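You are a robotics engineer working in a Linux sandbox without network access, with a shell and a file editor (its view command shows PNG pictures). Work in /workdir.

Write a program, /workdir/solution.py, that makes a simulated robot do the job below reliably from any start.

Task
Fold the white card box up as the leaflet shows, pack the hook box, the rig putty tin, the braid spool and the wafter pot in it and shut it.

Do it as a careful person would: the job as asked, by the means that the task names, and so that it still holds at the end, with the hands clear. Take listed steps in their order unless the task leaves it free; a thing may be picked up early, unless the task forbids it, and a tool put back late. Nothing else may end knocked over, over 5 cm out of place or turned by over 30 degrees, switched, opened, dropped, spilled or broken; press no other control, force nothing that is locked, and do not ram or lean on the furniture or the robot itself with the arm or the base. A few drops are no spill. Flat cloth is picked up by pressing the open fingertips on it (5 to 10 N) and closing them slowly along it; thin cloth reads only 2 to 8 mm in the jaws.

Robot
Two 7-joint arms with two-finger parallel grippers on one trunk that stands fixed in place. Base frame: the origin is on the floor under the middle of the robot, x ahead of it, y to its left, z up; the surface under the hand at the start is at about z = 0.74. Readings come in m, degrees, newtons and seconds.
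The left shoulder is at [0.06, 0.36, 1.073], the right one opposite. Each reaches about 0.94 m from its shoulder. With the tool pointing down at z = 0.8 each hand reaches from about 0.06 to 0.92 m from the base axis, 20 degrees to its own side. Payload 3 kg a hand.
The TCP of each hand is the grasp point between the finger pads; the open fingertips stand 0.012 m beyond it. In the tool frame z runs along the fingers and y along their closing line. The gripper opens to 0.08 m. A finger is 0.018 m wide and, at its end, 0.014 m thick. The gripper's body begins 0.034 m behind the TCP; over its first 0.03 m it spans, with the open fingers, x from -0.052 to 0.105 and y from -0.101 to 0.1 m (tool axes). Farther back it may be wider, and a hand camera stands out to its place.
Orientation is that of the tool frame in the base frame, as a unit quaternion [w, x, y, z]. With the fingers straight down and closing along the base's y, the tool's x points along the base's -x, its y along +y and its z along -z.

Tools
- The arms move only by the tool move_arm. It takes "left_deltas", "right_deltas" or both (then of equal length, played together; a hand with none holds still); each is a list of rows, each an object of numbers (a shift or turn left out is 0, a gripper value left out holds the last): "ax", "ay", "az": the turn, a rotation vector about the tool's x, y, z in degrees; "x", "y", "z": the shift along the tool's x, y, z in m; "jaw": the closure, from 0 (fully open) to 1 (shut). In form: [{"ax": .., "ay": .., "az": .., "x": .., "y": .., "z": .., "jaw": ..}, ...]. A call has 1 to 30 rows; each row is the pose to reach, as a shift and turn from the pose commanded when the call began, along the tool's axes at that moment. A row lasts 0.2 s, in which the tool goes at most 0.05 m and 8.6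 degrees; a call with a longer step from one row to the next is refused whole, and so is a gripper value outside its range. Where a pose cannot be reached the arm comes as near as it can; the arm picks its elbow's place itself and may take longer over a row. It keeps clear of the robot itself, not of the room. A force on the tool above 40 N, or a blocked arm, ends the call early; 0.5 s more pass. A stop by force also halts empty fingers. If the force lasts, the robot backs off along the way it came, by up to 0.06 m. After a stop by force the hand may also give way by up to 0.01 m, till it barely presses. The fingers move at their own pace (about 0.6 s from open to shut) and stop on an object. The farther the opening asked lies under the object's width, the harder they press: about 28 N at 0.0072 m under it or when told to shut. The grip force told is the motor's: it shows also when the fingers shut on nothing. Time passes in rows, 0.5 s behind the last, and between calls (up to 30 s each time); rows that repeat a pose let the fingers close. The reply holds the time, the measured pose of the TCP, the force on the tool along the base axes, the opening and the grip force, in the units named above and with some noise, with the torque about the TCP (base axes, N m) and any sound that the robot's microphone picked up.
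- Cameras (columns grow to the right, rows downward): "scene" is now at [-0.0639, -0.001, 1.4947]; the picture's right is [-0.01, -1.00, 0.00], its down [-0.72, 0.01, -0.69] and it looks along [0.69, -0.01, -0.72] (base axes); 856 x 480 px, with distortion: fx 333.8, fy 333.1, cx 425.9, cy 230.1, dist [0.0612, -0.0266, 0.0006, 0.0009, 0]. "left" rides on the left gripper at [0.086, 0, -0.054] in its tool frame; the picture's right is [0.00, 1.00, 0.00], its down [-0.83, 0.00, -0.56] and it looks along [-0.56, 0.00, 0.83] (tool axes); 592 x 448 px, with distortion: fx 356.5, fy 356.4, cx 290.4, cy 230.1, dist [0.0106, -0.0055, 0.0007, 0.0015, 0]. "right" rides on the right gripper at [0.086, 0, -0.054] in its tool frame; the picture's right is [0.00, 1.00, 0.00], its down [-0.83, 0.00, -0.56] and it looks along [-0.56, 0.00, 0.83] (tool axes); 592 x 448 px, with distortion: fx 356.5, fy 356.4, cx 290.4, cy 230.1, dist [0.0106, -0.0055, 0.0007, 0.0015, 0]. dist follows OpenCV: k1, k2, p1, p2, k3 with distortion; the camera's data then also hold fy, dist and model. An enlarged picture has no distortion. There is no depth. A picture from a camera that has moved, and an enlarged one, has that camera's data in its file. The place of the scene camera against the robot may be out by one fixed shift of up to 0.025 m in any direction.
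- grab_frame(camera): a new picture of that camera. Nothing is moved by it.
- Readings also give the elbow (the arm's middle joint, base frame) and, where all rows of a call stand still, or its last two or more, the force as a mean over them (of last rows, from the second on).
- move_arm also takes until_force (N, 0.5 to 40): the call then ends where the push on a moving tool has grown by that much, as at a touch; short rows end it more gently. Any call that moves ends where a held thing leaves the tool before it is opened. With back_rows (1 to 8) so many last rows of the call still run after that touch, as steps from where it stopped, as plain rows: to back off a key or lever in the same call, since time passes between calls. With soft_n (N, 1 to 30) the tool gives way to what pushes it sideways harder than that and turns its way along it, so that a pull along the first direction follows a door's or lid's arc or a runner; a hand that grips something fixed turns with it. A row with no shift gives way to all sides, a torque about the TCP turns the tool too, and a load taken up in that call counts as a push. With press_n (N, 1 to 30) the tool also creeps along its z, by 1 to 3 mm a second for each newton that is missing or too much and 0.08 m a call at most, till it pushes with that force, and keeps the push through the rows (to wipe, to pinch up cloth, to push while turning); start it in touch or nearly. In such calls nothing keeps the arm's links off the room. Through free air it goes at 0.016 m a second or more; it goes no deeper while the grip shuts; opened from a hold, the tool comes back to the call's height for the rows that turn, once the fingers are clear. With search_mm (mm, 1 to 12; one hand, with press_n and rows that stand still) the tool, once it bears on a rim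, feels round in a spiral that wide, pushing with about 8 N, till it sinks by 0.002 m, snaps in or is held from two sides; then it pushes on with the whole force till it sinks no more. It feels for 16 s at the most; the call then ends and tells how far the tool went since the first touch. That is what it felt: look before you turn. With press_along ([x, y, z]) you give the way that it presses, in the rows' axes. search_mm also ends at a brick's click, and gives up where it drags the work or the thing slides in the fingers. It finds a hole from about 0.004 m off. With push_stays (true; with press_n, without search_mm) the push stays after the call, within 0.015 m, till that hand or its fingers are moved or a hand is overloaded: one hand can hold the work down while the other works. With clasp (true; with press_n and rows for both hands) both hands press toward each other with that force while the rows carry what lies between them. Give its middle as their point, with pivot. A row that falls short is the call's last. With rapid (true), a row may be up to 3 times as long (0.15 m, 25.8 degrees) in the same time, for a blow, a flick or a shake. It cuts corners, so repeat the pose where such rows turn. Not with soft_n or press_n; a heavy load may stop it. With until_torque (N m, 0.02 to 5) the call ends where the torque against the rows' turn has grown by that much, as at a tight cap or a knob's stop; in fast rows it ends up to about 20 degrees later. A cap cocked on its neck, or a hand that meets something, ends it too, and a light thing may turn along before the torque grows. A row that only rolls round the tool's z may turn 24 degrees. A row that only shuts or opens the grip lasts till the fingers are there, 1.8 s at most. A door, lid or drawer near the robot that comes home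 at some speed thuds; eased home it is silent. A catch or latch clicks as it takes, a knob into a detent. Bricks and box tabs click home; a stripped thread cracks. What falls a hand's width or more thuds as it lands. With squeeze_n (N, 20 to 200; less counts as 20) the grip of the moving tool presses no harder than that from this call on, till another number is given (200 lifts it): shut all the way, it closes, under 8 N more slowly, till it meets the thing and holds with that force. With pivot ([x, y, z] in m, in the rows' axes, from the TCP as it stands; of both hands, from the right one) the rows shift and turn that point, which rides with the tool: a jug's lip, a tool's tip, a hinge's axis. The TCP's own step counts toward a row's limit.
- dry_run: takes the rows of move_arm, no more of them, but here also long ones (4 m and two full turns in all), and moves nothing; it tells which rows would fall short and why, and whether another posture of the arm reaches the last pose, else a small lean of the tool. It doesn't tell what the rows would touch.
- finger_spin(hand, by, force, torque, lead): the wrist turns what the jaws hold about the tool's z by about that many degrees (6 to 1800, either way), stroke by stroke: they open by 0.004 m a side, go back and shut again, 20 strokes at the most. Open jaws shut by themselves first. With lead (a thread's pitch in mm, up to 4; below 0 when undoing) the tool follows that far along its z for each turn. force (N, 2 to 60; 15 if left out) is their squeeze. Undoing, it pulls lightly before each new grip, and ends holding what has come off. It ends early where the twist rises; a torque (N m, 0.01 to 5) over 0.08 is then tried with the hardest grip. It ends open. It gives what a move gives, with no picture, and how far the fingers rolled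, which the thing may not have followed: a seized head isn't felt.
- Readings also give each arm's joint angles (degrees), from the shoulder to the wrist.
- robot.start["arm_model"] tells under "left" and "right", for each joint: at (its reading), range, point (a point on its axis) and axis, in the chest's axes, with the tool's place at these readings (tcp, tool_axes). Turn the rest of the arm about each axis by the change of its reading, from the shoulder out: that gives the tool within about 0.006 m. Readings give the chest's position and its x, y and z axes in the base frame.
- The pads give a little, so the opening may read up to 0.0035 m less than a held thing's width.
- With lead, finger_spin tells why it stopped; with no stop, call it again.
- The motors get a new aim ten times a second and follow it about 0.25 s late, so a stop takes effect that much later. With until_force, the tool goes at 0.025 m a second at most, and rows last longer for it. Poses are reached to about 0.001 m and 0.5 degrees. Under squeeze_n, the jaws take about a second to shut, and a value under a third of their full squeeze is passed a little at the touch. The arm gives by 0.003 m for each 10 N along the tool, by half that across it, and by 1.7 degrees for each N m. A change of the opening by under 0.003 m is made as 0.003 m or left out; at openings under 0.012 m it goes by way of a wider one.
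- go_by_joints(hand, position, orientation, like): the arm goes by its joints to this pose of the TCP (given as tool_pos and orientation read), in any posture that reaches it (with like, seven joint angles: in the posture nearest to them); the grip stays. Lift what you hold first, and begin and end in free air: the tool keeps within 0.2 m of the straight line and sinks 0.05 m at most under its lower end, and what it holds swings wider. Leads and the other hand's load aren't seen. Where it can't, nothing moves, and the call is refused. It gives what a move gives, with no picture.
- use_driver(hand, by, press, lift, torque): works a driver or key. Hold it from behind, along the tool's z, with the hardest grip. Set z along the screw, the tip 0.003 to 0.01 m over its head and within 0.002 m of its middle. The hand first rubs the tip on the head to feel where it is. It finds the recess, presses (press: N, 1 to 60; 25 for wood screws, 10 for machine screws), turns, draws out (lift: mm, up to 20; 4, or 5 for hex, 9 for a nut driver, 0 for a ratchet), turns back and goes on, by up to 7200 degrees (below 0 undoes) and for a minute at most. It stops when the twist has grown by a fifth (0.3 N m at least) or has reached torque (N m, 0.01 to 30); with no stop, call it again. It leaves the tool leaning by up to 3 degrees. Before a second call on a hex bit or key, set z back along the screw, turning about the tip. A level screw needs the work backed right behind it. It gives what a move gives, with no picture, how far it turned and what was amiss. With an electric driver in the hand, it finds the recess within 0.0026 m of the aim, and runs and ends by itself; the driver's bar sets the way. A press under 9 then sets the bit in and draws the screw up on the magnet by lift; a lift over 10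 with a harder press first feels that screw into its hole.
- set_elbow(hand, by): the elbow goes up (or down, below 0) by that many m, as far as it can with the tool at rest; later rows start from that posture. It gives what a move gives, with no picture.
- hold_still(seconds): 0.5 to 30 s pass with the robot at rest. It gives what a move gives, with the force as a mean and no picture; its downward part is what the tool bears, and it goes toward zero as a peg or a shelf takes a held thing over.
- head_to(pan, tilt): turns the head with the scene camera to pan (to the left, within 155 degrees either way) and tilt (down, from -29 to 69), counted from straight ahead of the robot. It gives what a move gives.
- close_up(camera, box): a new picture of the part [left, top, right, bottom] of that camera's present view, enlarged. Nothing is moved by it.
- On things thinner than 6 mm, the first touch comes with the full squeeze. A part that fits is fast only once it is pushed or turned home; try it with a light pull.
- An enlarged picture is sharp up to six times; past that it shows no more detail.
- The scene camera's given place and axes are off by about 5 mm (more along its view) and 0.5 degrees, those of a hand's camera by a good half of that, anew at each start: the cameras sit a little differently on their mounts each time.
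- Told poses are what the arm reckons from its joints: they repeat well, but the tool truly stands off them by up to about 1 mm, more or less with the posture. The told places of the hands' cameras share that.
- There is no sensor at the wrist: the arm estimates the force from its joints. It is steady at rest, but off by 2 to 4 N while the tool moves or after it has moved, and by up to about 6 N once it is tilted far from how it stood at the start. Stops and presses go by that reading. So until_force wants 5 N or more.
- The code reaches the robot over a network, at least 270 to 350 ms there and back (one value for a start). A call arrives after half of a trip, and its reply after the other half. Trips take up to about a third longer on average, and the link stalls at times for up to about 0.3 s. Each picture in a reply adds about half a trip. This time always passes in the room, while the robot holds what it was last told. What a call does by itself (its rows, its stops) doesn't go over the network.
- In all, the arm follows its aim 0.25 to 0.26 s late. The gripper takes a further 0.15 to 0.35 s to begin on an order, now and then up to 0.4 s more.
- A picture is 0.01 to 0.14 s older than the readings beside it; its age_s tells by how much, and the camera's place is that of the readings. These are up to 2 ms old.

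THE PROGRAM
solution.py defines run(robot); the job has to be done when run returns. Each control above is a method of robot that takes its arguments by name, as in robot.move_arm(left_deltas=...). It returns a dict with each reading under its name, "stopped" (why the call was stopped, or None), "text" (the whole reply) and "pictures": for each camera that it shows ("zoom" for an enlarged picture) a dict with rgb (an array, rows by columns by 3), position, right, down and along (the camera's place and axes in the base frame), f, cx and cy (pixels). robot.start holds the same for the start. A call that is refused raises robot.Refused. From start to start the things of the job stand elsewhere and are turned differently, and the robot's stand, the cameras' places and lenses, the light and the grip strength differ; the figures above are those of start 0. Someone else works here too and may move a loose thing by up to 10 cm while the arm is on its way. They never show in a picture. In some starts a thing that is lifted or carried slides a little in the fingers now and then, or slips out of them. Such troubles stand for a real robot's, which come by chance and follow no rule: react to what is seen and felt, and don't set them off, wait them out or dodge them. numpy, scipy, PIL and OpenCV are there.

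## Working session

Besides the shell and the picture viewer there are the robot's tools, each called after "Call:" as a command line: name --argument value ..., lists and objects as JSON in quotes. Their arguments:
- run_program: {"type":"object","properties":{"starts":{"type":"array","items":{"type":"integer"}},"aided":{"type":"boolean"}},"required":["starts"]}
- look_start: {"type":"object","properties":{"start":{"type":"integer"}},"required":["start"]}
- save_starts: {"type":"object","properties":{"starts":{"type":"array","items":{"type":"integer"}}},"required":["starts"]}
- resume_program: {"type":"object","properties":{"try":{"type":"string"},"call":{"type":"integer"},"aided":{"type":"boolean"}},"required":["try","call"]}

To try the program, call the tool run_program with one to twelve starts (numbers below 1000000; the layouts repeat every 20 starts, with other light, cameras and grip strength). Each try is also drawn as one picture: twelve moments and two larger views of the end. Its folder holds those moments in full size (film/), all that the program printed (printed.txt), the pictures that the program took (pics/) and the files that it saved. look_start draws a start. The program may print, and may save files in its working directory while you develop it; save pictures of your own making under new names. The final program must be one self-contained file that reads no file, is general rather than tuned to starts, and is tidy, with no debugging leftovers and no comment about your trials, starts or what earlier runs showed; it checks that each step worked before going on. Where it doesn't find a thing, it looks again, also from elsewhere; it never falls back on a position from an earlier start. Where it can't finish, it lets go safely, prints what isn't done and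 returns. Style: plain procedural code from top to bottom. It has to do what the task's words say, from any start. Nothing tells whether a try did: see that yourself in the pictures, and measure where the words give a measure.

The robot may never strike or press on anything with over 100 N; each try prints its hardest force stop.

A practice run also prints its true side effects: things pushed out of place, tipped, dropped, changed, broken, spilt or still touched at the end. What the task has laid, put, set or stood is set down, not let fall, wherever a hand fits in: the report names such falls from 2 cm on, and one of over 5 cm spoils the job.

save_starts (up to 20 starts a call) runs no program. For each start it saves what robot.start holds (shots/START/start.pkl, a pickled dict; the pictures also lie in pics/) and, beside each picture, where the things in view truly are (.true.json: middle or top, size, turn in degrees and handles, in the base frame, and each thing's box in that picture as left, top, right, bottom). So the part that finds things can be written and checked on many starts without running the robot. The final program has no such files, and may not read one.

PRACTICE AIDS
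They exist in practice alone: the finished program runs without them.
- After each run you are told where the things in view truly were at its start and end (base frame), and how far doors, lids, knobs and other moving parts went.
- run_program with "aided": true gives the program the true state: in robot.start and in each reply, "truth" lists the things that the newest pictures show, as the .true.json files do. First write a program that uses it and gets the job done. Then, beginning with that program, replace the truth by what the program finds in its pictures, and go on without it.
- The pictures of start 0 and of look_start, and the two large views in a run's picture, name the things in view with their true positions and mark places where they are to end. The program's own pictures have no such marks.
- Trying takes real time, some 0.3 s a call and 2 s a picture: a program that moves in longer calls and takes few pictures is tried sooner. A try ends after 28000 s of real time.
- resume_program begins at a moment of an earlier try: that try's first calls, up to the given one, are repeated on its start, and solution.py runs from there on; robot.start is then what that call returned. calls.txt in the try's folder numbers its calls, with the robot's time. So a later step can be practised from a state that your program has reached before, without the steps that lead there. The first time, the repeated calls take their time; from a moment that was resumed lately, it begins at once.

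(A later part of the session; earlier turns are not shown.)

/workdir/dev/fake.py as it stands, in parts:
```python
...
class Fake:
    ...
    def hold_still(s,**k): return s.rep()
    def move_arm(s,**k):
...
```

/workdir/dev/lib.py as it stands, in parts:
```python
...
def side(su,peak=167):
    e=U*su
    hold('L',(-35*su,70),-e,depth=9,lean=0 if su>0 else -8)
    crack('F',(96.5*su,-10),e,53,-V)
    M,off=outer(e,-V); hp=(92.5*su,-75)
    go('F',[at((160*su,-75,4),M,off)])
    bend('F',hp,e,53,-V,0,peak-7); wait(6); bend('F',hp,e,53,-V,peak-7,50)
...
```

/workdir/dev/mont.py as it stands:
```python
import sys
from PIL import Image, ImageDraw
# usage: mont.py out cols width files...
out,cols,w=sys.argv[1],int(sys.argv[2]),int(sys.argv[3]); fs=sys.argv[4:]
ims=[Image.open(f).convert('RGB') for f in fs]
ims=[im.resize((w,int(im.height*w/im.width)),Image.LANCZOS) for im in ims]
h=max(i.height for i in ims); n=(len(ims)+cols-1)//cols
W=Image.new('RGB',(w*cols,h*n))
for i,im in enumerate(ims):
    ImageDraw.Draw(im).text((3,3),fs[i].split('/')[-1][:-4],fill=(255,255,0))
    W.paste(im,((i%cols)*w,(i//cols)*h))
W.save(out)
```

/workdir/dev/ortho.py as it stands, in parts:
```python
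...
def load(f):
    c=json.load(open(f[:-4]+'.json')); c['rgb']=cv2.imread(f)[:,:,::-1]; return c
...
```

```bash
cd /workdir; cat runs/034_start0/printed.txt | cut -c1-170 | head -70; tail -2 runs/061_start0/calls.txt; python3 -c "
import json,glob,numpy as np
for i in range(20):
    T={}
    for f in glob.glob(f'shots/{i}/pics/*.true.json'):
        j=json.load(open(f))
        for t in (j if isinstance(j,list) else j['things']): T[t['name']]=t
    print(i,*[(n.split()[-1],*t['centre'][:2],t['yaw'] if n[0] in 'hr' else '',) for n,t in sorted(T.items()) if 'card' not in n], set(tuple(t['size']) for n,t in T.items() if 'size' in t)<= {(0.193,0.183,0.003),(0.05,0.07,0.018),(0.166,0.146),(0.04,0.06,0.018),(0.054,0.054,0.018),(0.052,0.052,0.026)})
"
```

```text
moved [-19.1  -3.5] yaw 2.9
hold [-35.1  69.9   3.2] F [-1.8  0.7 17.3] 
 bite [157.7 -10.2   4.5] F [-1.8  1.4 -1.2] rs=8
 bite [157.1  -9.1   4.2] F [-0.8  1.6 -0.8] rs=23
 bend 160 [ 56.  -73.4  23.6] F [ 5.6  1.6 14.2] rbe=-18 rfe=-18 rs=144
 bend 50 [119.5 -75.4  32.2] F [-0.4  0.7 -0.5] rbe=-14 rfe=-14 rs=87
moved [-3.8  1. ] yaw 1.6
hold [34.8 70.3  3.2] F [-2.9 -1.4 18.1] rbe=-14 rfe=-14 rs=87
 bite [-156.5  -10.     4.4] F [-0.1  1.2  0.6] ls=7 rbe=-14 rfe=-14 rs=87
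 bite [-157.3   -9.9    4.4] F [0.4 0.3 0.4] ls=23 rbe=-14 rfe=-14 rs=87
 bend 160 [-58.5 -74.2  24.9] F [-4.2  2.6 13.2] lbe=-15 lfe=-15 ls=142 rbe=-14 rs=87
 bend 50 [-118.8  -75.4   32.7] F [0.9 1.1 0.4] lbe=-12 lfe=-12 ls=86 rbe=-14 rs=87
moved [ 3.6 -0.2] yaw -1.1
hold [ -0.4 201.1   3.1] F [-2.7  0.3 19.5] lbe=-12 ls=86 rbe=-14 rs=87
pinch [  98.  -131.6   30.5] F [-1.5  1.5  0. ] lbe=-12 rs=89
ear [ 71.8 -53.1  30.6] F [-0.3 -2.6  0.7] lbe=-12 rbe=-14 rfe=144 rs=90
 rel [ 53.3 -91.   75.9] F [-0.2 -0.9  0.2] lbe=-12 rfe=84 rs=87
pinch [ -96.6 -131.9   30.4] F [1.6 0.2 0.5] lbe=-12 ls=89
ear [-71.4 -53.2  30.8] F [-0.1 -1.5  0.3] lbe=-12 lfe=144 ls=90 rbe=-14
 rel [-53.5 -90.8  75.8] F [-0.6  0.4  1.3] lbe=-12 lfe=84 ls=86
moved [0.1 0.2] yaw 0.1
hold [   0.3 -149.7    2.8] F [-3.3 -0.6 14.6] lfe=84 ls=86 rfe=84 rs=87
pinch [ 97.5 132.4  30.4] F [-0.5  0.4 -0.1] lfe=84 rfe=84 rs=90
ear [71.2 52.5 30.7] F [-3.7 -0.9 -1.3] lbe=-12 lfe=84 ls=86 rbe=144 rfe=84 rs=90
 rel [53.3 91.1 75.3] F [-1.2  1.  -1.4] lbe=-12 lfe=84 rbe=84 rfe=84 rs=87
pinch [-96.9 132.   30.8] F [ 0.4 -0.8  1.7] lfe=84 ls=89 rfe=84
ear [-71.4  52.4  30.8] F [ 2.6 -0.2  2.1] lbe=145 lfe=84 ls=90 rbe=84 rfe=84 rs=87
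 rel [-53.3  91.7  75.1] F [-1.3  0.1 -1.7] lbe=85 lfe=84 ls=86 rbe=84 rfe=84
moved [-0.1 -0. ] yaw -0.2
back ears t=258 F:[   4.6 -427.9  168.1] [-0.1  1.3 -1.1] o0 L:[-44.9 410.8 168.1] [-0.3 -0.1 -1.8] o0 lbe=85 rbe=84
hold [-0.3 35.4  3.1] F [-0.5 -2.2 17.7] lfe=84 ls=84 rfe=84 rs=86
moved [-0.1  0.1] yaw -0.0
in [  -0.1 -199.6    0.4] F [ 0.5 -8.5  0.3] lfe=84 ls=84 rfe=84 rs=86
top [  -0.  -163.9   79.9] F [ 0.8 -3.6  1.8] fw=34 iw=13 lfe=84 ls=84 rfe=84 rs=86 wt=14
rel [   0.5 -211.5   20.7] F [0.4 0.9 0.1] fw=16 iw=1 lfe=84 ls=84 rfe=84 rs=86 wt=1
up [  0.3 -94.6  94.8] F [ 0.3  0.2 -0.4] fw=83 iw=6 lfe=88 ls=84 rfe=89 rs=85 wt=6
rel [   0.7 -201.3   70.8] F [0.1 1.5 0.1] fw=46 iw=1 lfe=84 ls=84 rfe=84 rs=85 wt=1
moved [0.6 2.8] yaw 0.1
front t=312 F:[   4.6 -430.6  168. ] [-0.   0.6 -0.4] o0 L:[-45.9 408.2 168. ] [-1.   0.7 -0.8] o0 fw=46 iw=1 wt=1
387 888.1 s hold_still
388 888.4 s close_up
0 ('spool', 0.492, 0.287, '') ('box', 0.766, -0.426, 150.0) ('tin', 0.815, -0.316, 7.0) ('pot', 0.818, 0.241, '') True
1 ('spool', 0.75, 0.387, '') ('box', 0.572, -0.419, -23.0) ('tin', 0.489, -0.194, 59.0) ('pot', 0.502, 0.24, '') True
2 ('spool', 0.443, 0.27, '') ('box', 0.465, -0.356, 166.0) ('tin', 0.5, -0.457, 24.0) ('pot', 0.746, 0.395, '') True
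3 ('spool', 0.52, 0.324, '') ('box', 0.794, -0.339, 177.0) ('tin', 0.557, -0.474, 77.0) ('pot', 0.712, 0.434, '') True
4 ('spool', 0.824, 0.278, '') ('box', 0.651, -0.429, -10.0) ('tin', 0.507, -0.491, -117.0) ('pot', 0.517, 0.285, '') True
5 ('spool', 0.89, 0.35, '') ('box', 0.667, -0.408, 20.0) ('tin', 0.561, -0.377, 86.0) ('pot', 0.805, 0.261, '') True
6 ('spool', 0.733, 0.217, '') ('box', 0.447, -0.396, 125.0) ('leaflet', 0.891, -0.102, '') ('tin', 0.685, -0.381, -8.0) ('pot', 0.712, 0.464, '') False
7 ('spool', 0.693, 0.208, '') ('box', 0.894, -0.478, -29.0) ('tin', 0.696, -0.529, -94.0) ('pot', 0.696, 0.353, '') True
8 ('spool', 0.523, 0.506, '') ('box', 0.751, -0.383, 79.0) ('tin', 0.692, -0.268, -52.0) ('pot', 0.636, 0.476, '') True
9 ('spool', 0.791, 0.28, '') ('box', 0.716, -0.547, 22.0) ('tin', 0.512, -0.583, 49.0) ('pot', 0.511, 0.22, '') True
10 ('spool', 0.478, 0.182, '') ('box', 0.434, -0.446, -9.0) ('tin', 0.701, -0.541, -156.0) ('pot', 0.736, 0.302, '') True
11 ('spool', 0.811, 0.128, '') ('box', 0.59, -0.614, -90.0) ('tin', 0.781, -0.571, 81.0) ('pot', 0.709, 0.212, '') True
12 ('spool', 0.609, 0.371, '') ('box', 0.708, -0.48, 38.0) ('tin', 0.682, -0.371, -154.0) ('pot', 0.678, 0.254, '') True
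13 ('spool', 0.735, 0.207, '') ('box', 0.464, -0.297, 154.0) ('tin', 0.821, -0.458, -109.0) ('pot', 0.579, 0.294, '') True
14 ('spool', 0.757, 0.359, '') ('box', 0.733, -0.436, -46.0) ('tin', 0.613, -0.476, 104.0) ('pot', 0.572, 0.282, '') True
15 ('spool', 0.7, 0.292, '') ('box', 0.76, -0.453, 46.0) ('tin', 0.537, -0.412, -135.0) ('pot', 0.869, 0.335, '') True
16 ('spool', 0.593, 0.272, '') ('box', 0.757, -0.577, -162.0) ('tin', 0.667, -0.593, 2.0) ('pot', 0.745, 0.114, '') True
17 ('spool', 0.709, 0.403, '') ('box', 0.466, -0.32, 60.0) ('tin', 0.751, -0.331, 68.0) ('pot', 0.515, 0.373, '') True
18 ('spool', 0.727, 0.249, '') ('box', 0.813, -0.474, 27.0) ('tin', 0.568, -0.466, 156.0) ('pot', 0.614, 0.319, '') True
19 ('spool', 0.431, 0.361, '') ('box', 0.689, -0.404, -169.0) ('tin', 0.439, -0.487, 128.0) ('pot', 0.608, 0.317, '') True
```

```bash
mkdir -p /workdir/src && cd /workdir/src && cat > a_head.py <<'EOF'
"""Folds the card mailer box, packs the four tackle items into it and shuts it.

Lengths are in mm and angles in degrees.  Table coordinates are the robot's base
axes with z = 0 on the table top.  Box coordinates have their origin under the
middle of the box's base, u toward the robot, v toward the lid and z up.
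"""
from types import SimpleNamespace

import cv2
import numpy as np
from scipy.optimize import least_squares
from scipy.spatial.transform import Rotation

TABLE = np.array([0, 0, 740.0])
U, V, Z = np.eye(3)
SIDE = {'left': 1, 'right': -1}
HOME_JOINTS = [-92.2, 41.8, 88.7, 144.1, -57.5, 52.2, -50.1]
FINGER_END = 12      # how far the fingertips stand beyond the TCP
FINGER_HALF = 8.6    # half the width of a fingertip
FINGER_THICK = 13.3

S = SimpleNamespace()  # the robot, its last reply and what is known of the scene


class Trouble(Exception):
    """A move or a check did not go as planned."""


# ---------------------------------------------------------------- geometry

def cos_sin(angle):
    return np.cos(np.radians(angle)), np.sin(np.radians(angle))


def unit(vector):
    return np.asarray(vector, float) / np.linalg.norm(vector)


def turned(axis, angle):
    return Rotation.from_rotvec(unit(axis) * angle, degrees=True).as_matrix()


def steps(first, last, size):
    return np.linspace(first, last, int(np.ceil(abs(last - first) / size)) + 1)


def box_axes(heading):
    """The axes u, v, z as columns, for a box whose lid points along the heading."""
    c, s = cos_sin(heading)
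    return np.array([[-s * S.lid_side, c, 0], [c * S.lid_side, s, 0], [0, 0, 1]])


def on_table(point):
    return np.append(S.place[:2], 0) + box_axes(S.place[2]) @ point


def in_box(point):
    return box_axes(S.place[2]).T @ (point - np.append(S.place[:2], 0))


def pointing(camera, lean=0, toward=None):
    """Tool axes with the fingers down and the hand camera on the given side.

    The wrist leans toward the camera's side, or toward another given one."""
    x = unit(camera)
    upright = np.stack([x, np.cross(x, Z), -Z], axis=1)
    return turned(np.cross(Z, x if toward is None else toward), lean) @ upright


def at(point, axes, gap=None, touch=(0, 0, FINGER_END)):
    """The pose that puts the tool's point `touch` at a point, all in box coordinates."""
    tool = box_axes(S.place[2]) @ axes
    return on_table(point) - tool @ touch, tool @ np.diag([1, S.lid_side, 1]), gap


EOF
cat > b_move.py <<'EOF'
# ---------------------------------------------------------------- moving the arms
# A pose is (position, tool axes, gap between the jaws or None to keep it).

def measured(hand):
    w, x, y, z = S.reply[hand + '_orientation']
    position = np.array(S.reply[hand + '_tool_pos']) * 1000 - TABLE
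    return position, Rotation.from_quat([x, y, z, w]).as_matrix(), None


def opening(hand):
    return S.reply[hand + '_opening'] * 1000


def force(hand):
    return np.array(S.reply[hand + '_wrist_force'])


def wait(seconds):
    S.reply = S.robot.hold_still(seconds=seconds)


def subdivide(start, way, step, turn=8):
    path = []
    for end in way:
        shift = end[0] - start[0]
        spin = Rotation.from_matrix(start[1].T @ end[1]).as_rotvec()
        count = max(1, int(np.ceil(max(np.linalg.norm(shift) / step,
                                       np.degrees(np.linalg.norm(spin)) / turn) - 1e-6)))
        for part in np.arange(1, count + 1) / count:
            axes = start[1] @ Rotation.from_rotvec(spin * part).as_matrix()
            path.append((start[0] + shift * part, axes, end[2]))
        start = end
    return path


def as_rows(hand, path):
    origin, axes, _ = S.aim[hand]
    rows = []
    for position, tool, gap in path:
        shift = axes.T @ (position - origin) / 1000
        spin = Rotation.from_matrix(axes.T @ tool).as_rotvec(degrees=True)
        row = dict(zip(('x', 'y', 'z', 'ax', 'ay', 'az'), map(float, (*shift, *spin))))
        if gap is not None:
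            row['jaw'] = float(np.clip(1 - gap / 80, 0, 1))
        rows.append(row)
    return rows


def move(ways, step=30, **options):
    """Takes each given hand through its list of poses, by at most `step` a row."""
    paths = {hand: subdivide(S.aim[hand], way, step) for hand, way in ways.items()}
    length = max(map(len, paths.values()))
    for first in range(0, length, 30):
        parts = {hand: (path + path[-1:] * (length - len(path)))[first:first + 30]
                 for hand, path in paths.items()}
        S.reply = S.robot.move_arm(
            **{hand + '_deltas': as_rows(hand, part) for hand, part in parts.items()}, **options)
        S.clicks += S.reply['text'].count('click')
        S.aim.update({hand: part[-1] for hand, part in parts.items()})
        short = any(np.linalg.norm(measured(hand)[0] - S.aim[hand][0]) > 20 for hand in parts)
        if S.reply['stopped'] or short:
            S.aim = {hand: measured(hand) for hand in SIDE}
            raise Trouble(S.reply['stopped'] or 'a hand fell short of its aim')


def go(hand, way, step=30, **options):
    move({hand: way}, step, **options)


def shifted(hand, shift, gap=None):
    return S.aim[hand][0] + shift, S.aim[hand][1], gap


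def set_gap(hand, gap):
    go(hand, [shifted(hand, 0, gap)] * 5)


def wrist_turn(hand, axes):
    """The camera's bearing, counted so that it never passes the wrist's stop."""
    bearing = np.degrees(np.arctan2(axes[1, 0], axes[0, 0]))
    return SIDE[hand] * ((SIDE[hand] * bearing + 115) % 360 - 115)


def travel(goals, height=110):
    """Takes hands up, across with the fingertips at the height, and down to their goals."""
    up, across = {}, {}
    for hand, (position, axes, gap) in goals.items():
        start, start_axes, _ = S.aim[hand]
        first, last = (np.append(p[:2], max(p[2], height + FINGER_END)) for p in (start, position))
        a, b = wrist_turn(hand, start_axes), wrist_turn(hand, axes)
        halfway = ((first + last) / 2, pointing((*cos_sin((a + b) / 2), 0)), gap)
        up[hand] = [(first, start_axes, None)]
        across[hand] = [halfway] * bool(abs(a - b) > 100) + [(last, axes, gap)]
    move({hand: up[hand] + across[hand] for hand in goals}, 40)
    move({hand: [goal] for hand, goal in goals.items()}, 10)


def park(*hands, height=150):
    """Takes hands out of the scene camera's view of the box, into the home posture."""
    homes = {hand: (np.array([500, 360 * SIDE[hand], 160]), pointing(V * SIDE[hand]), 0)
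             for hand in hands or SIDE}
    travel(homes, height)
    for hand, (position, axes, _) in homes.items():
        if np.abs(np.subtract(S.reply[hand + '_joint angles'], HOME_JOINTS)).max() > 6:
            x, y, z, w = Rotation.from_matrix(axes).as_quat().tolist()
            S.reply = S.robot.go_by_joints(hand=hand, position=((position + TABLE) / 1000).tolist(),
                                           orientation=[w, x, y, z], like=HOME_JOINTS)


EOF
cat > x_collect.py <<'EOF'
import pickle
def truth_of(r): return {t['name'].replace('white card box ',''):t for t in r.get('truth',[])}
def run(robot):
    S.robot=robot; S.reply=robot.start; S.clicks=0; S.aim={h:measured(h) for h in SIDE}
    park()
    move({h:[(np.array([380,550*SIDE[h],210]),pointing(V*SIDE[h]),80)] for h in SIDE})
    r=robot.grab_frame(camera='scene'); T=truth_of(r); b=T['white card box']
    for box in ([150,140,450,308],[278,150,578,318],[406,140,706,308]): robot.close_up(camera='scene',box=box)
    head=(b['yaw']+90+180)%360-180
    S.lid_side=1 if head>0 else -1
    S.place=np.array([b['centre'][0]*1000,b['centre'][1]*1000,head])
    back='left' if S.lid_side>0 else 'right'; front='right' if S.lid_side>0 else 'left'
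    park()
    for cam,du,dv in ((V,0,30),(U,30,0)):
        travel({front:at((du,-130-dv,190),pointing(cam*[1,-1,1]),80),back:at((du,240+dv,190),pointing(cam),80)},190)
        for h in SIDE: robot.grab_frame(camera=h)
    park()
    print({n:(t.get('centre'),t.get('yaw')) for n,t in T.items() if 'size' in t})
    pickle.dump(T,open('truth.pkl','wb'))
EOF
python3 - <<'EOF'
import numpy as np
exec(open('/workdir/src/a_head.py').read())
for side,h in((1,80),(-1,-100)):
    S.lid_side=side; B=box_axes(h); print(B.round(2),np.linalg.det(B))
EOF
```

```text
[[-0.98  0.17  0.  ]
 [ 0.17  0.98  0.  ]
 [ 0.    0.    1.  ]] -0.9999999999999999
[[-0.98 -0.17  0.  ]
 [ 0.17 -0.98  0.  ]
 [ 0.    0.    1.  ]] 0.9999999999999999
```

```bash
cd /workdir/src && sed -i 's/np.diag(\[1, S.lid_side, 1\])/np.diag([1, -S.lid_side, 1])/' a_head.py && sed -i 's/up\[hand\] = \[(first, start_axes, None)\]/up[hand] = [(first, start_axes, None)] * 2/' b_move.py && cat > mk.sh <<'EOF'
#!/bin/bash
cd /workdir/src; cat "$@" > ../solution.py; python3 -c "import ast;ast.parse(open('/workdir/solution.py').read())"
EOF
chmod +x mk.sh; ./mk.sh a_head.py b_move.py x_collect.py
```

```text
(no output)
```

Call:
run_program --starts '[24,25]' --aided true

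```text
start 24: the program ran to its end; ended at 38 s after 22 calls; force stops 0; side effects: none; picture: runs/062_start24/film.png
truly, at the start (base frame, m): white card box middle [0.563, -0.162, 0.741], turned 1.0 degrees; hook box middle [0.651, -0.429, 0.749], turned -10.0 degrees; white card box inside top [0.563, -0.16, 0.743], turned 1.0 degrees; rig putty tin middle [0.507, -0.491, 0.749], turned -117.0 degrees; braid spool middle [0.824, 0.278, 0.749], turned -41.0 degrees; wafter pot middle [0.517, 0.285, 0.753], turned -91.0 degrees; white card box left lid wing middle [0.446, 0.071, 0.741], turned to 0.0 degrees (shut 90.0, open 0.0); white card box lid middle [0.559, 0.07, 0.741], turned to 0.0 degrees (shut 90.0, open 0.0); white card box left back ear middle [0.438, -0.047, 0.741], turned to 0.0 degrees (shut 90.0, open 0.0); white card box lid flap middle [0.557, 0.178, 0.741], turned to 0.0 degrees (shut 90.0, open 0.0); white card box back wall middle [0.561, -0.043, 0.741], turned to -0.0 degrees (shut 90.0, open 0.0); white card box left front ear middle [0.443, -0.282, 0.741], turned to -0.0 degrees (shut 90.0, open 0.0); white card box right lid wing middle [0.672, 0.075, 0.741], turned to 0.0 degrees (shut 90.0, open 0.0); white card box wall top middle [0.566, -0.31, 0.741], turned to -0.0 degrees (shut 90.0, open 0.0); white card box inner wall middle [0.567, -0.339, 0.741], turned to -0.0 degrees (shut 90.0, open 0.0); white card box front wall middle [0.566, -0.28, 0.741], turned to -0.0 degrees (shut 90.0, open 0.0)
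truly, at the end (base frame, m): white card box middle [0.563, -0.162, 0.741], turned 1.0 degrees; hook box middle [0.651, -0.429, 0.749], turned -10.0 degrees; white card box inside top [0.563, -0.16, 0.743], turned 1.0 degrees; rig putty tin middle [0.507, -0.491, 0.749], turned -117.0 degrees; braid spool middle [0.824, 0.278, 0.749], turned -41.0 degrees; wafter pot middle [0.517, 0.285, 0.753], turned -91.0 degrees; white card box inner wall middle [0.567, -0.339, 0.741], turned to -0.0 degrees (shut 90.0, open 0.0); white card box wall top middle [0.566, -0.31, 0.741], turned to -0.0 degrees (shut 90.0, open 0.0); white card box left front ear middle [0.443, -0.282, 0.741], turned to -0.0 degrees (shut 90.0, open 0.0); white card box front wall middle [0.566, -0.28, 0.741], turned to -0.0 degrees (shut 90.0, open 0.0); white card box lid flap middle [0.557, 0.178, 0.741], turned to 0.0 degrees (shut 90.0, open 0.0); white card box left side middle [0.44, -0.164, 0.741], turned to 0.0 degrees (shut 90.0, open 0.0); white card box right front ear middle [0.689, -0.277, 0.741], turned to -0.0 degrees (shut 90.0, open 0.0); white card box right side middle [0.687, -0.159, 0.741], turned to 0.0 degrees (shut 90.0, open 0.0); white card box left lid wing middle [0.446, 0.071, 0.741], turned to 0.0 degrees (shut 90.0, open 0.0); white card box lid middle [0.559, 0.07, 0.741], turned to 0.0 degrees (shut 90.0, open 0.0)
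truly, parts that move: white card box left lid wing turns from 90 (shut) to 0 (open) degrees: 0 at the start, 0 to 0 on the way, 0 at the end; white card box lid turns from 90 (shut) to 0 (open) degrees: 0 at the start, 0 to 0 on the way, 0 at the end; white card box left back ear turns from 90 (shut) to 0 (open) degrees: 0 at the start, 0 to 0 on the way, 0 at the end; white card box lid flap turns from 90 (shut) to 0 (open) degrees: 0 at the start, 0 to 0 on the way, 0 at the end; white card box back wall turns from 90 (shut) to 0 (open) degrees: -0 at the start, -0 to -0 on the way, -0 at the end; white card box left front ear turns from 90 (shut) to 0 (open) degrees: -0 at the start, -0 to -0 on the way, -0 at the end; white card box right lid wing turns from 90 (shut) to 0 (open) degrees: 0 at the start, 0 to 0 on the way, 0 at the end; white card box wall top turns from 90 (shut) to 0 (open) degrees: -0 at the start, -0 to -0 on the way, -0 at the end
{'white card box': ([0.563, -0.162, 0.741], 1.0), 'hook box': ([0.651, -0.429, 0.749], -10.0), 'inside': (None, 1.0), 'rig putty tin': ([0.507, -0.491, 0.749], -117.0), 'braid spool': ([0.824, 0.278, 0.749], -41.0), 'wafter pot': ([0.517, 0.285, 0.753], -91.0)}

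start 25: the program ran to its end; ended at 36 s after 21 calls; force stops 0; side effects: none; picture: runs/062_start25/film.png
truly, at the start (base frame, m): white card box middle [0.642, 0.044, 0.741], turned 164.0 degrees; hook box middle [0.667, -0.408, 0.749], turned 20.0 degrees; white card box inside top [0.641, 0.043, 0.743], turned 164.0 degrees; rig putty tin middle [0.561, -0.377, 0.749], turned 86.0 degrees; braid spool middle [0.89, 0.35, 0.749], turned -157.0 degrees; wafter pot middle [0.805, 0.261, 0.753], turned 115.0 degrees; white card box lid middle [0.58, -0.179, 0.741], turned to 0.0 degrees (shut 90.0, open 0.0); white card box lid flap middle [0.55, -0.283, 0.741], turned to 0.0 degrees (shut 90.0, open 0.0); white card box right lid wing middle [0.47, -0.152, 0.741], turned to 0.0 degrees (shut 90.0, open 0.0); white card box left lid wing middle [0.687, -0.212, 0.741], turned to 0.0 degrees (shut 90.0, open 0.0); white card box back wall middle [0.61, -0.07, 0.741], turned to -0.0 degrees (shut 90.0, open 0.0); white card box right back ear middle [0.492, -0.036, 0.741], turned to 0.0 degrees (shut 90.0, open 0.0); white card box left back ear middle [0.729, -0.102, 0.741], turned to 0.0 degrees (shut 90.0, open 0.0); white card box right side middle [0.523, 0.077, 0.741], turned to 0.0 degrees (shut 90.0, open 0.0); white card box left side middle [0.76, 0.011, 0.741], turned to 0.0 degrees (shut 90.0, open 0.0)
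truly, at the end (base frame, m): white card box middle [0.642, 0.044, 0.741], turned 164.0 degrees; hook box middle [0.667, -0.408, 0.749], turned 20.0 degrees; white card box inside top [0.641, 0.043, 0.743], turned 164.0 degrees; rig putty tin middle [0.561, -0.377, 0.749], turned 86.0 degrees; braid spool middle [0.89, 0.35, 0.749], turned -157.0 degrees; wafter pot middle [0.805, 0.261, 0.753], turned 115.0 degrees; white card box lid flap middle [0.55, -0.283, 0.741], turned to 0.0 degrees (shut 90.0, open 0.0); white card box right front ear middle [0.555, 0.19, 0.741], turned to -0.0 degrees (shut 90.0, open 0.0); white card box lid middle [0.58, -0.179, 0.741], turned to 0.0 degrees (shut 90.0, open 0.0); white card box right lid wing middle [0.47, -0.152, 0.741], turned to 0.0 degrees (shut 90.0, open 0.0); white card box left lid wing middle [0.687, -0.212, 0.741], turned to 0.0 degrees (shut 90.0, open 0.0); white card box inner wall middle [0.69, 0.215, 0.741], turned to -0.0 degrees (shut 90.0, open 0.0); white card box wall top middle [0.682, 0.187, 0.741], turned to -0.0 degrees (shut 90.0, open 0.0); white card box front wall middle [0.674, 0.158, 0.741], turned to -0.0 degrees (shut 90.0, open 0.0); white card box right side middle [0.523, 0.077, 0.741], turned to 0.0 degrees (shut 90.0, open 0.0); white card box back wall middle [0.61, -0.07, 0.741], turned to -0.0 degrees (shut 90.0, open 0.0)
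truly, parts that move: white card box lid turns from 90 (shut) to 0 (open) degrees: 0 at the start, 0 to 0 on the way, 0 at the end; white card box lid flap turns from 90 (shut) to 0 (open) degrees: 0 at the start, 0 to 0 on the way, 0 at the end; white card box right lid wing turns from 90 (shut) to 0 (open) degrees: 0 at the start, 0 to 0 on the way, 0 at the end; white card box left lid wing turns from 90 (shut) to 0 (open) degrees: 0 at the start, 0 to 0 on the way, 0 at the end; white card box back wall turns from 90 (shut) to 0 (open) degrees: -0 at the start, -0 to -0 on the way, -0 at the end; white card box right back ear turns from 90 (shut) to 0 (open) degrees: 0 at the start, 0 to 0 on the way, 0 at the end; white card box left back ear turns from 90 (shut) to 0 (open) degrees: 0 at the start, 0 to 0 on the way, 0 at the end; white card box right side turns from 90 (shut) to 0 (open) degrees: 0 at the start, 0 to 0 on the way, 0 at the end
{'white card box': ([0.642, 0.044, 0.741], 164.0), 'hook box': ([0.667, -0.408, 0.749], 20.0), 'inside': (None, 164.0), 'rig putty tin': ([0.561, -0.377, 0.749], 86.0), 'braid spool': ([0.89, 0.35, 0.749], -157.0), 'wafter pot': ([0.805, 0.261, 0.753], 115.0)}
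```

```bash
cd /workdir; ls runs/062_start24 runs/062_start24/pics | head -40 | tr '\n' ' '; python3 dev/mont.py /tmp/m.png 4 480 $(ls runs/062_start24/pics/*.png | tail -8) $(ls runs/062_start25/pics/*.png | tail -8)
```

```text
runs/062_start24: calls.txt film film.png pics printed.txt solution.py truth.pkl  runs/062_start24/pics: 000_left.json 000_left.png 000_right.json 000_right.png 000_scene.json 000_scene.png 008_scene.json 008_scene.png 009_zoom.json 009_zoom.png 010_zoom.json 010_zoom.png 011_zoom.json 011_zoom.png 017_left.json 017_left.png 018_right.json 018_right.png 022_left.json 022_left.png 023_right.json 023_right.png 
```

View /tmp/m.png

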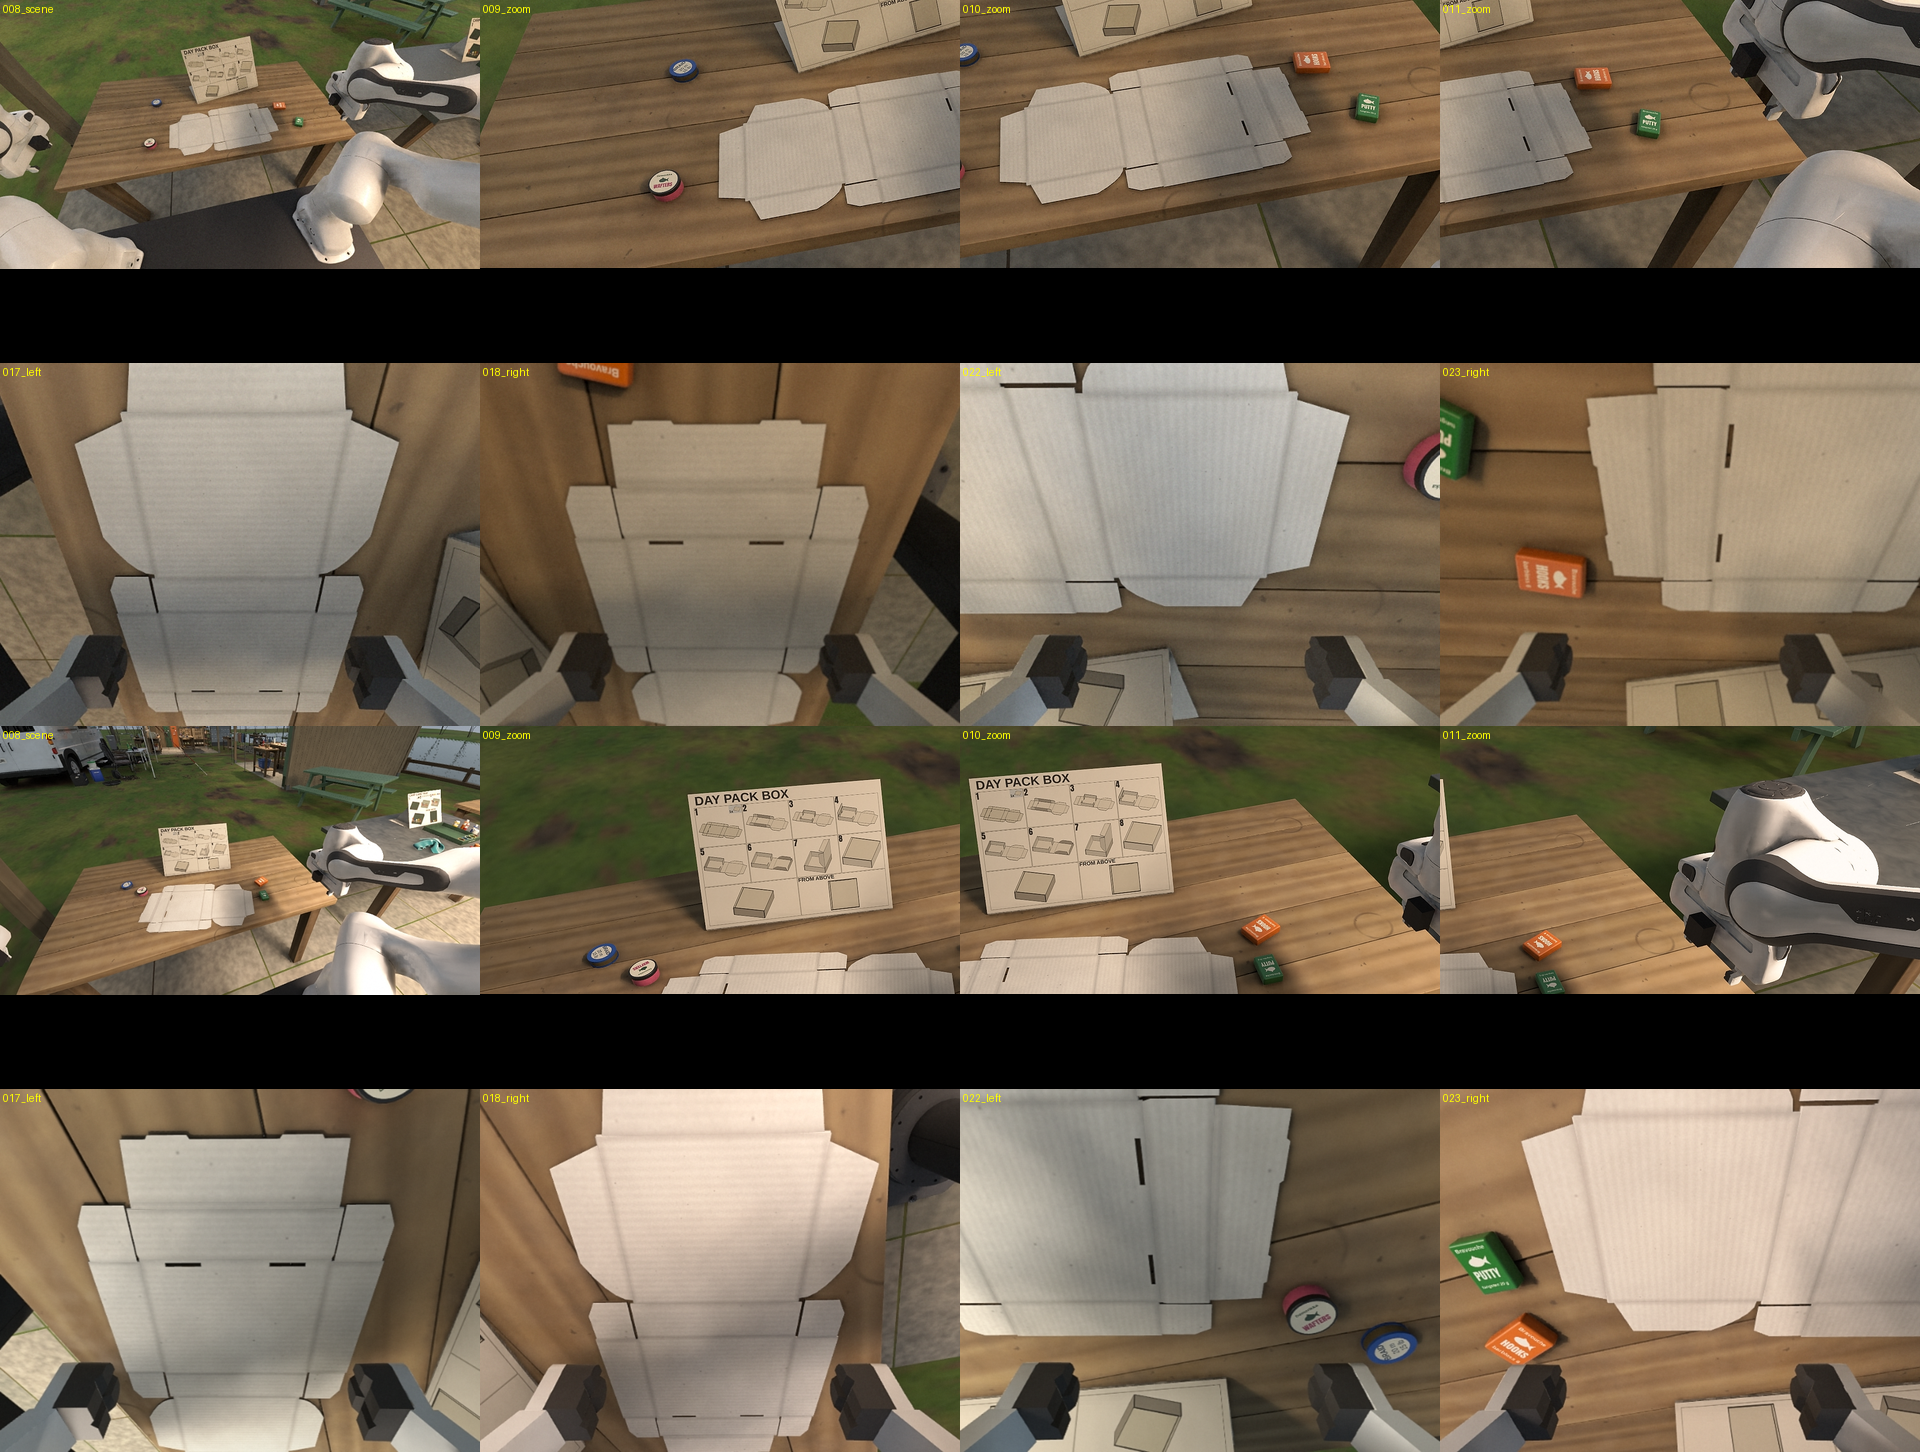

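```bash
cd /workdir/src && python3 - <<'EOF'
s=open('x_collect.py').read()
s=s.replace("    park()\n    move({h","    robot.head_to(pan=0,tilt=46); park()\n    move({h")
s=s.replace("for box in ([150,140,450,308],[278,150,578,318],[406,140,706,308]): robot.close_up(camera='scene',box=box)",
"""c=r['pictures']['scene']; print({k:v for k,v in c.items() if k!='rgb'})
    def zoom(p,w):
        d=(np.array(p)+TABLE)/1000-c['position']; z=d@c['along']; x=c['f']*(d@c['right'])/z+c['cx']; y=c['f']*(d@c['down'])/z+c['cy']; s=w/1000/z*c['f']/2
        robot.close_up(camera='scene',box=[int(x-s),int(y-s*.56),int(x+s),int(y+s*.56)])
    zoom((620,0,0),1700); zoom(np.array(b['centre'])*1000-TABLE+110*np.array([-np.sin(np.radians(b['yaw'])),np.cos(np.radians(b['yaw'])),0])*.6,750)""")
s=s.replace("    print({n:","""    for n,t in T.items():
        if n in('hook box','wafter pot'):
            p=np.array(t['centre'])*1000-TABLE; h='left' if p[1]>0 else 'right'
            if p[0]<800:
                travel({h:(np.array([p[0],p[1],92]),pointing(V*SIDE[h]),80)},150); robot.grab_frame(camera=h)
    park()
    if 0: print({n:""")
open('x_collect.py','w').write(s)
EOF
./mk.sh a_head.py b_move.py x_collect.py
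```

```text
(no output)
```

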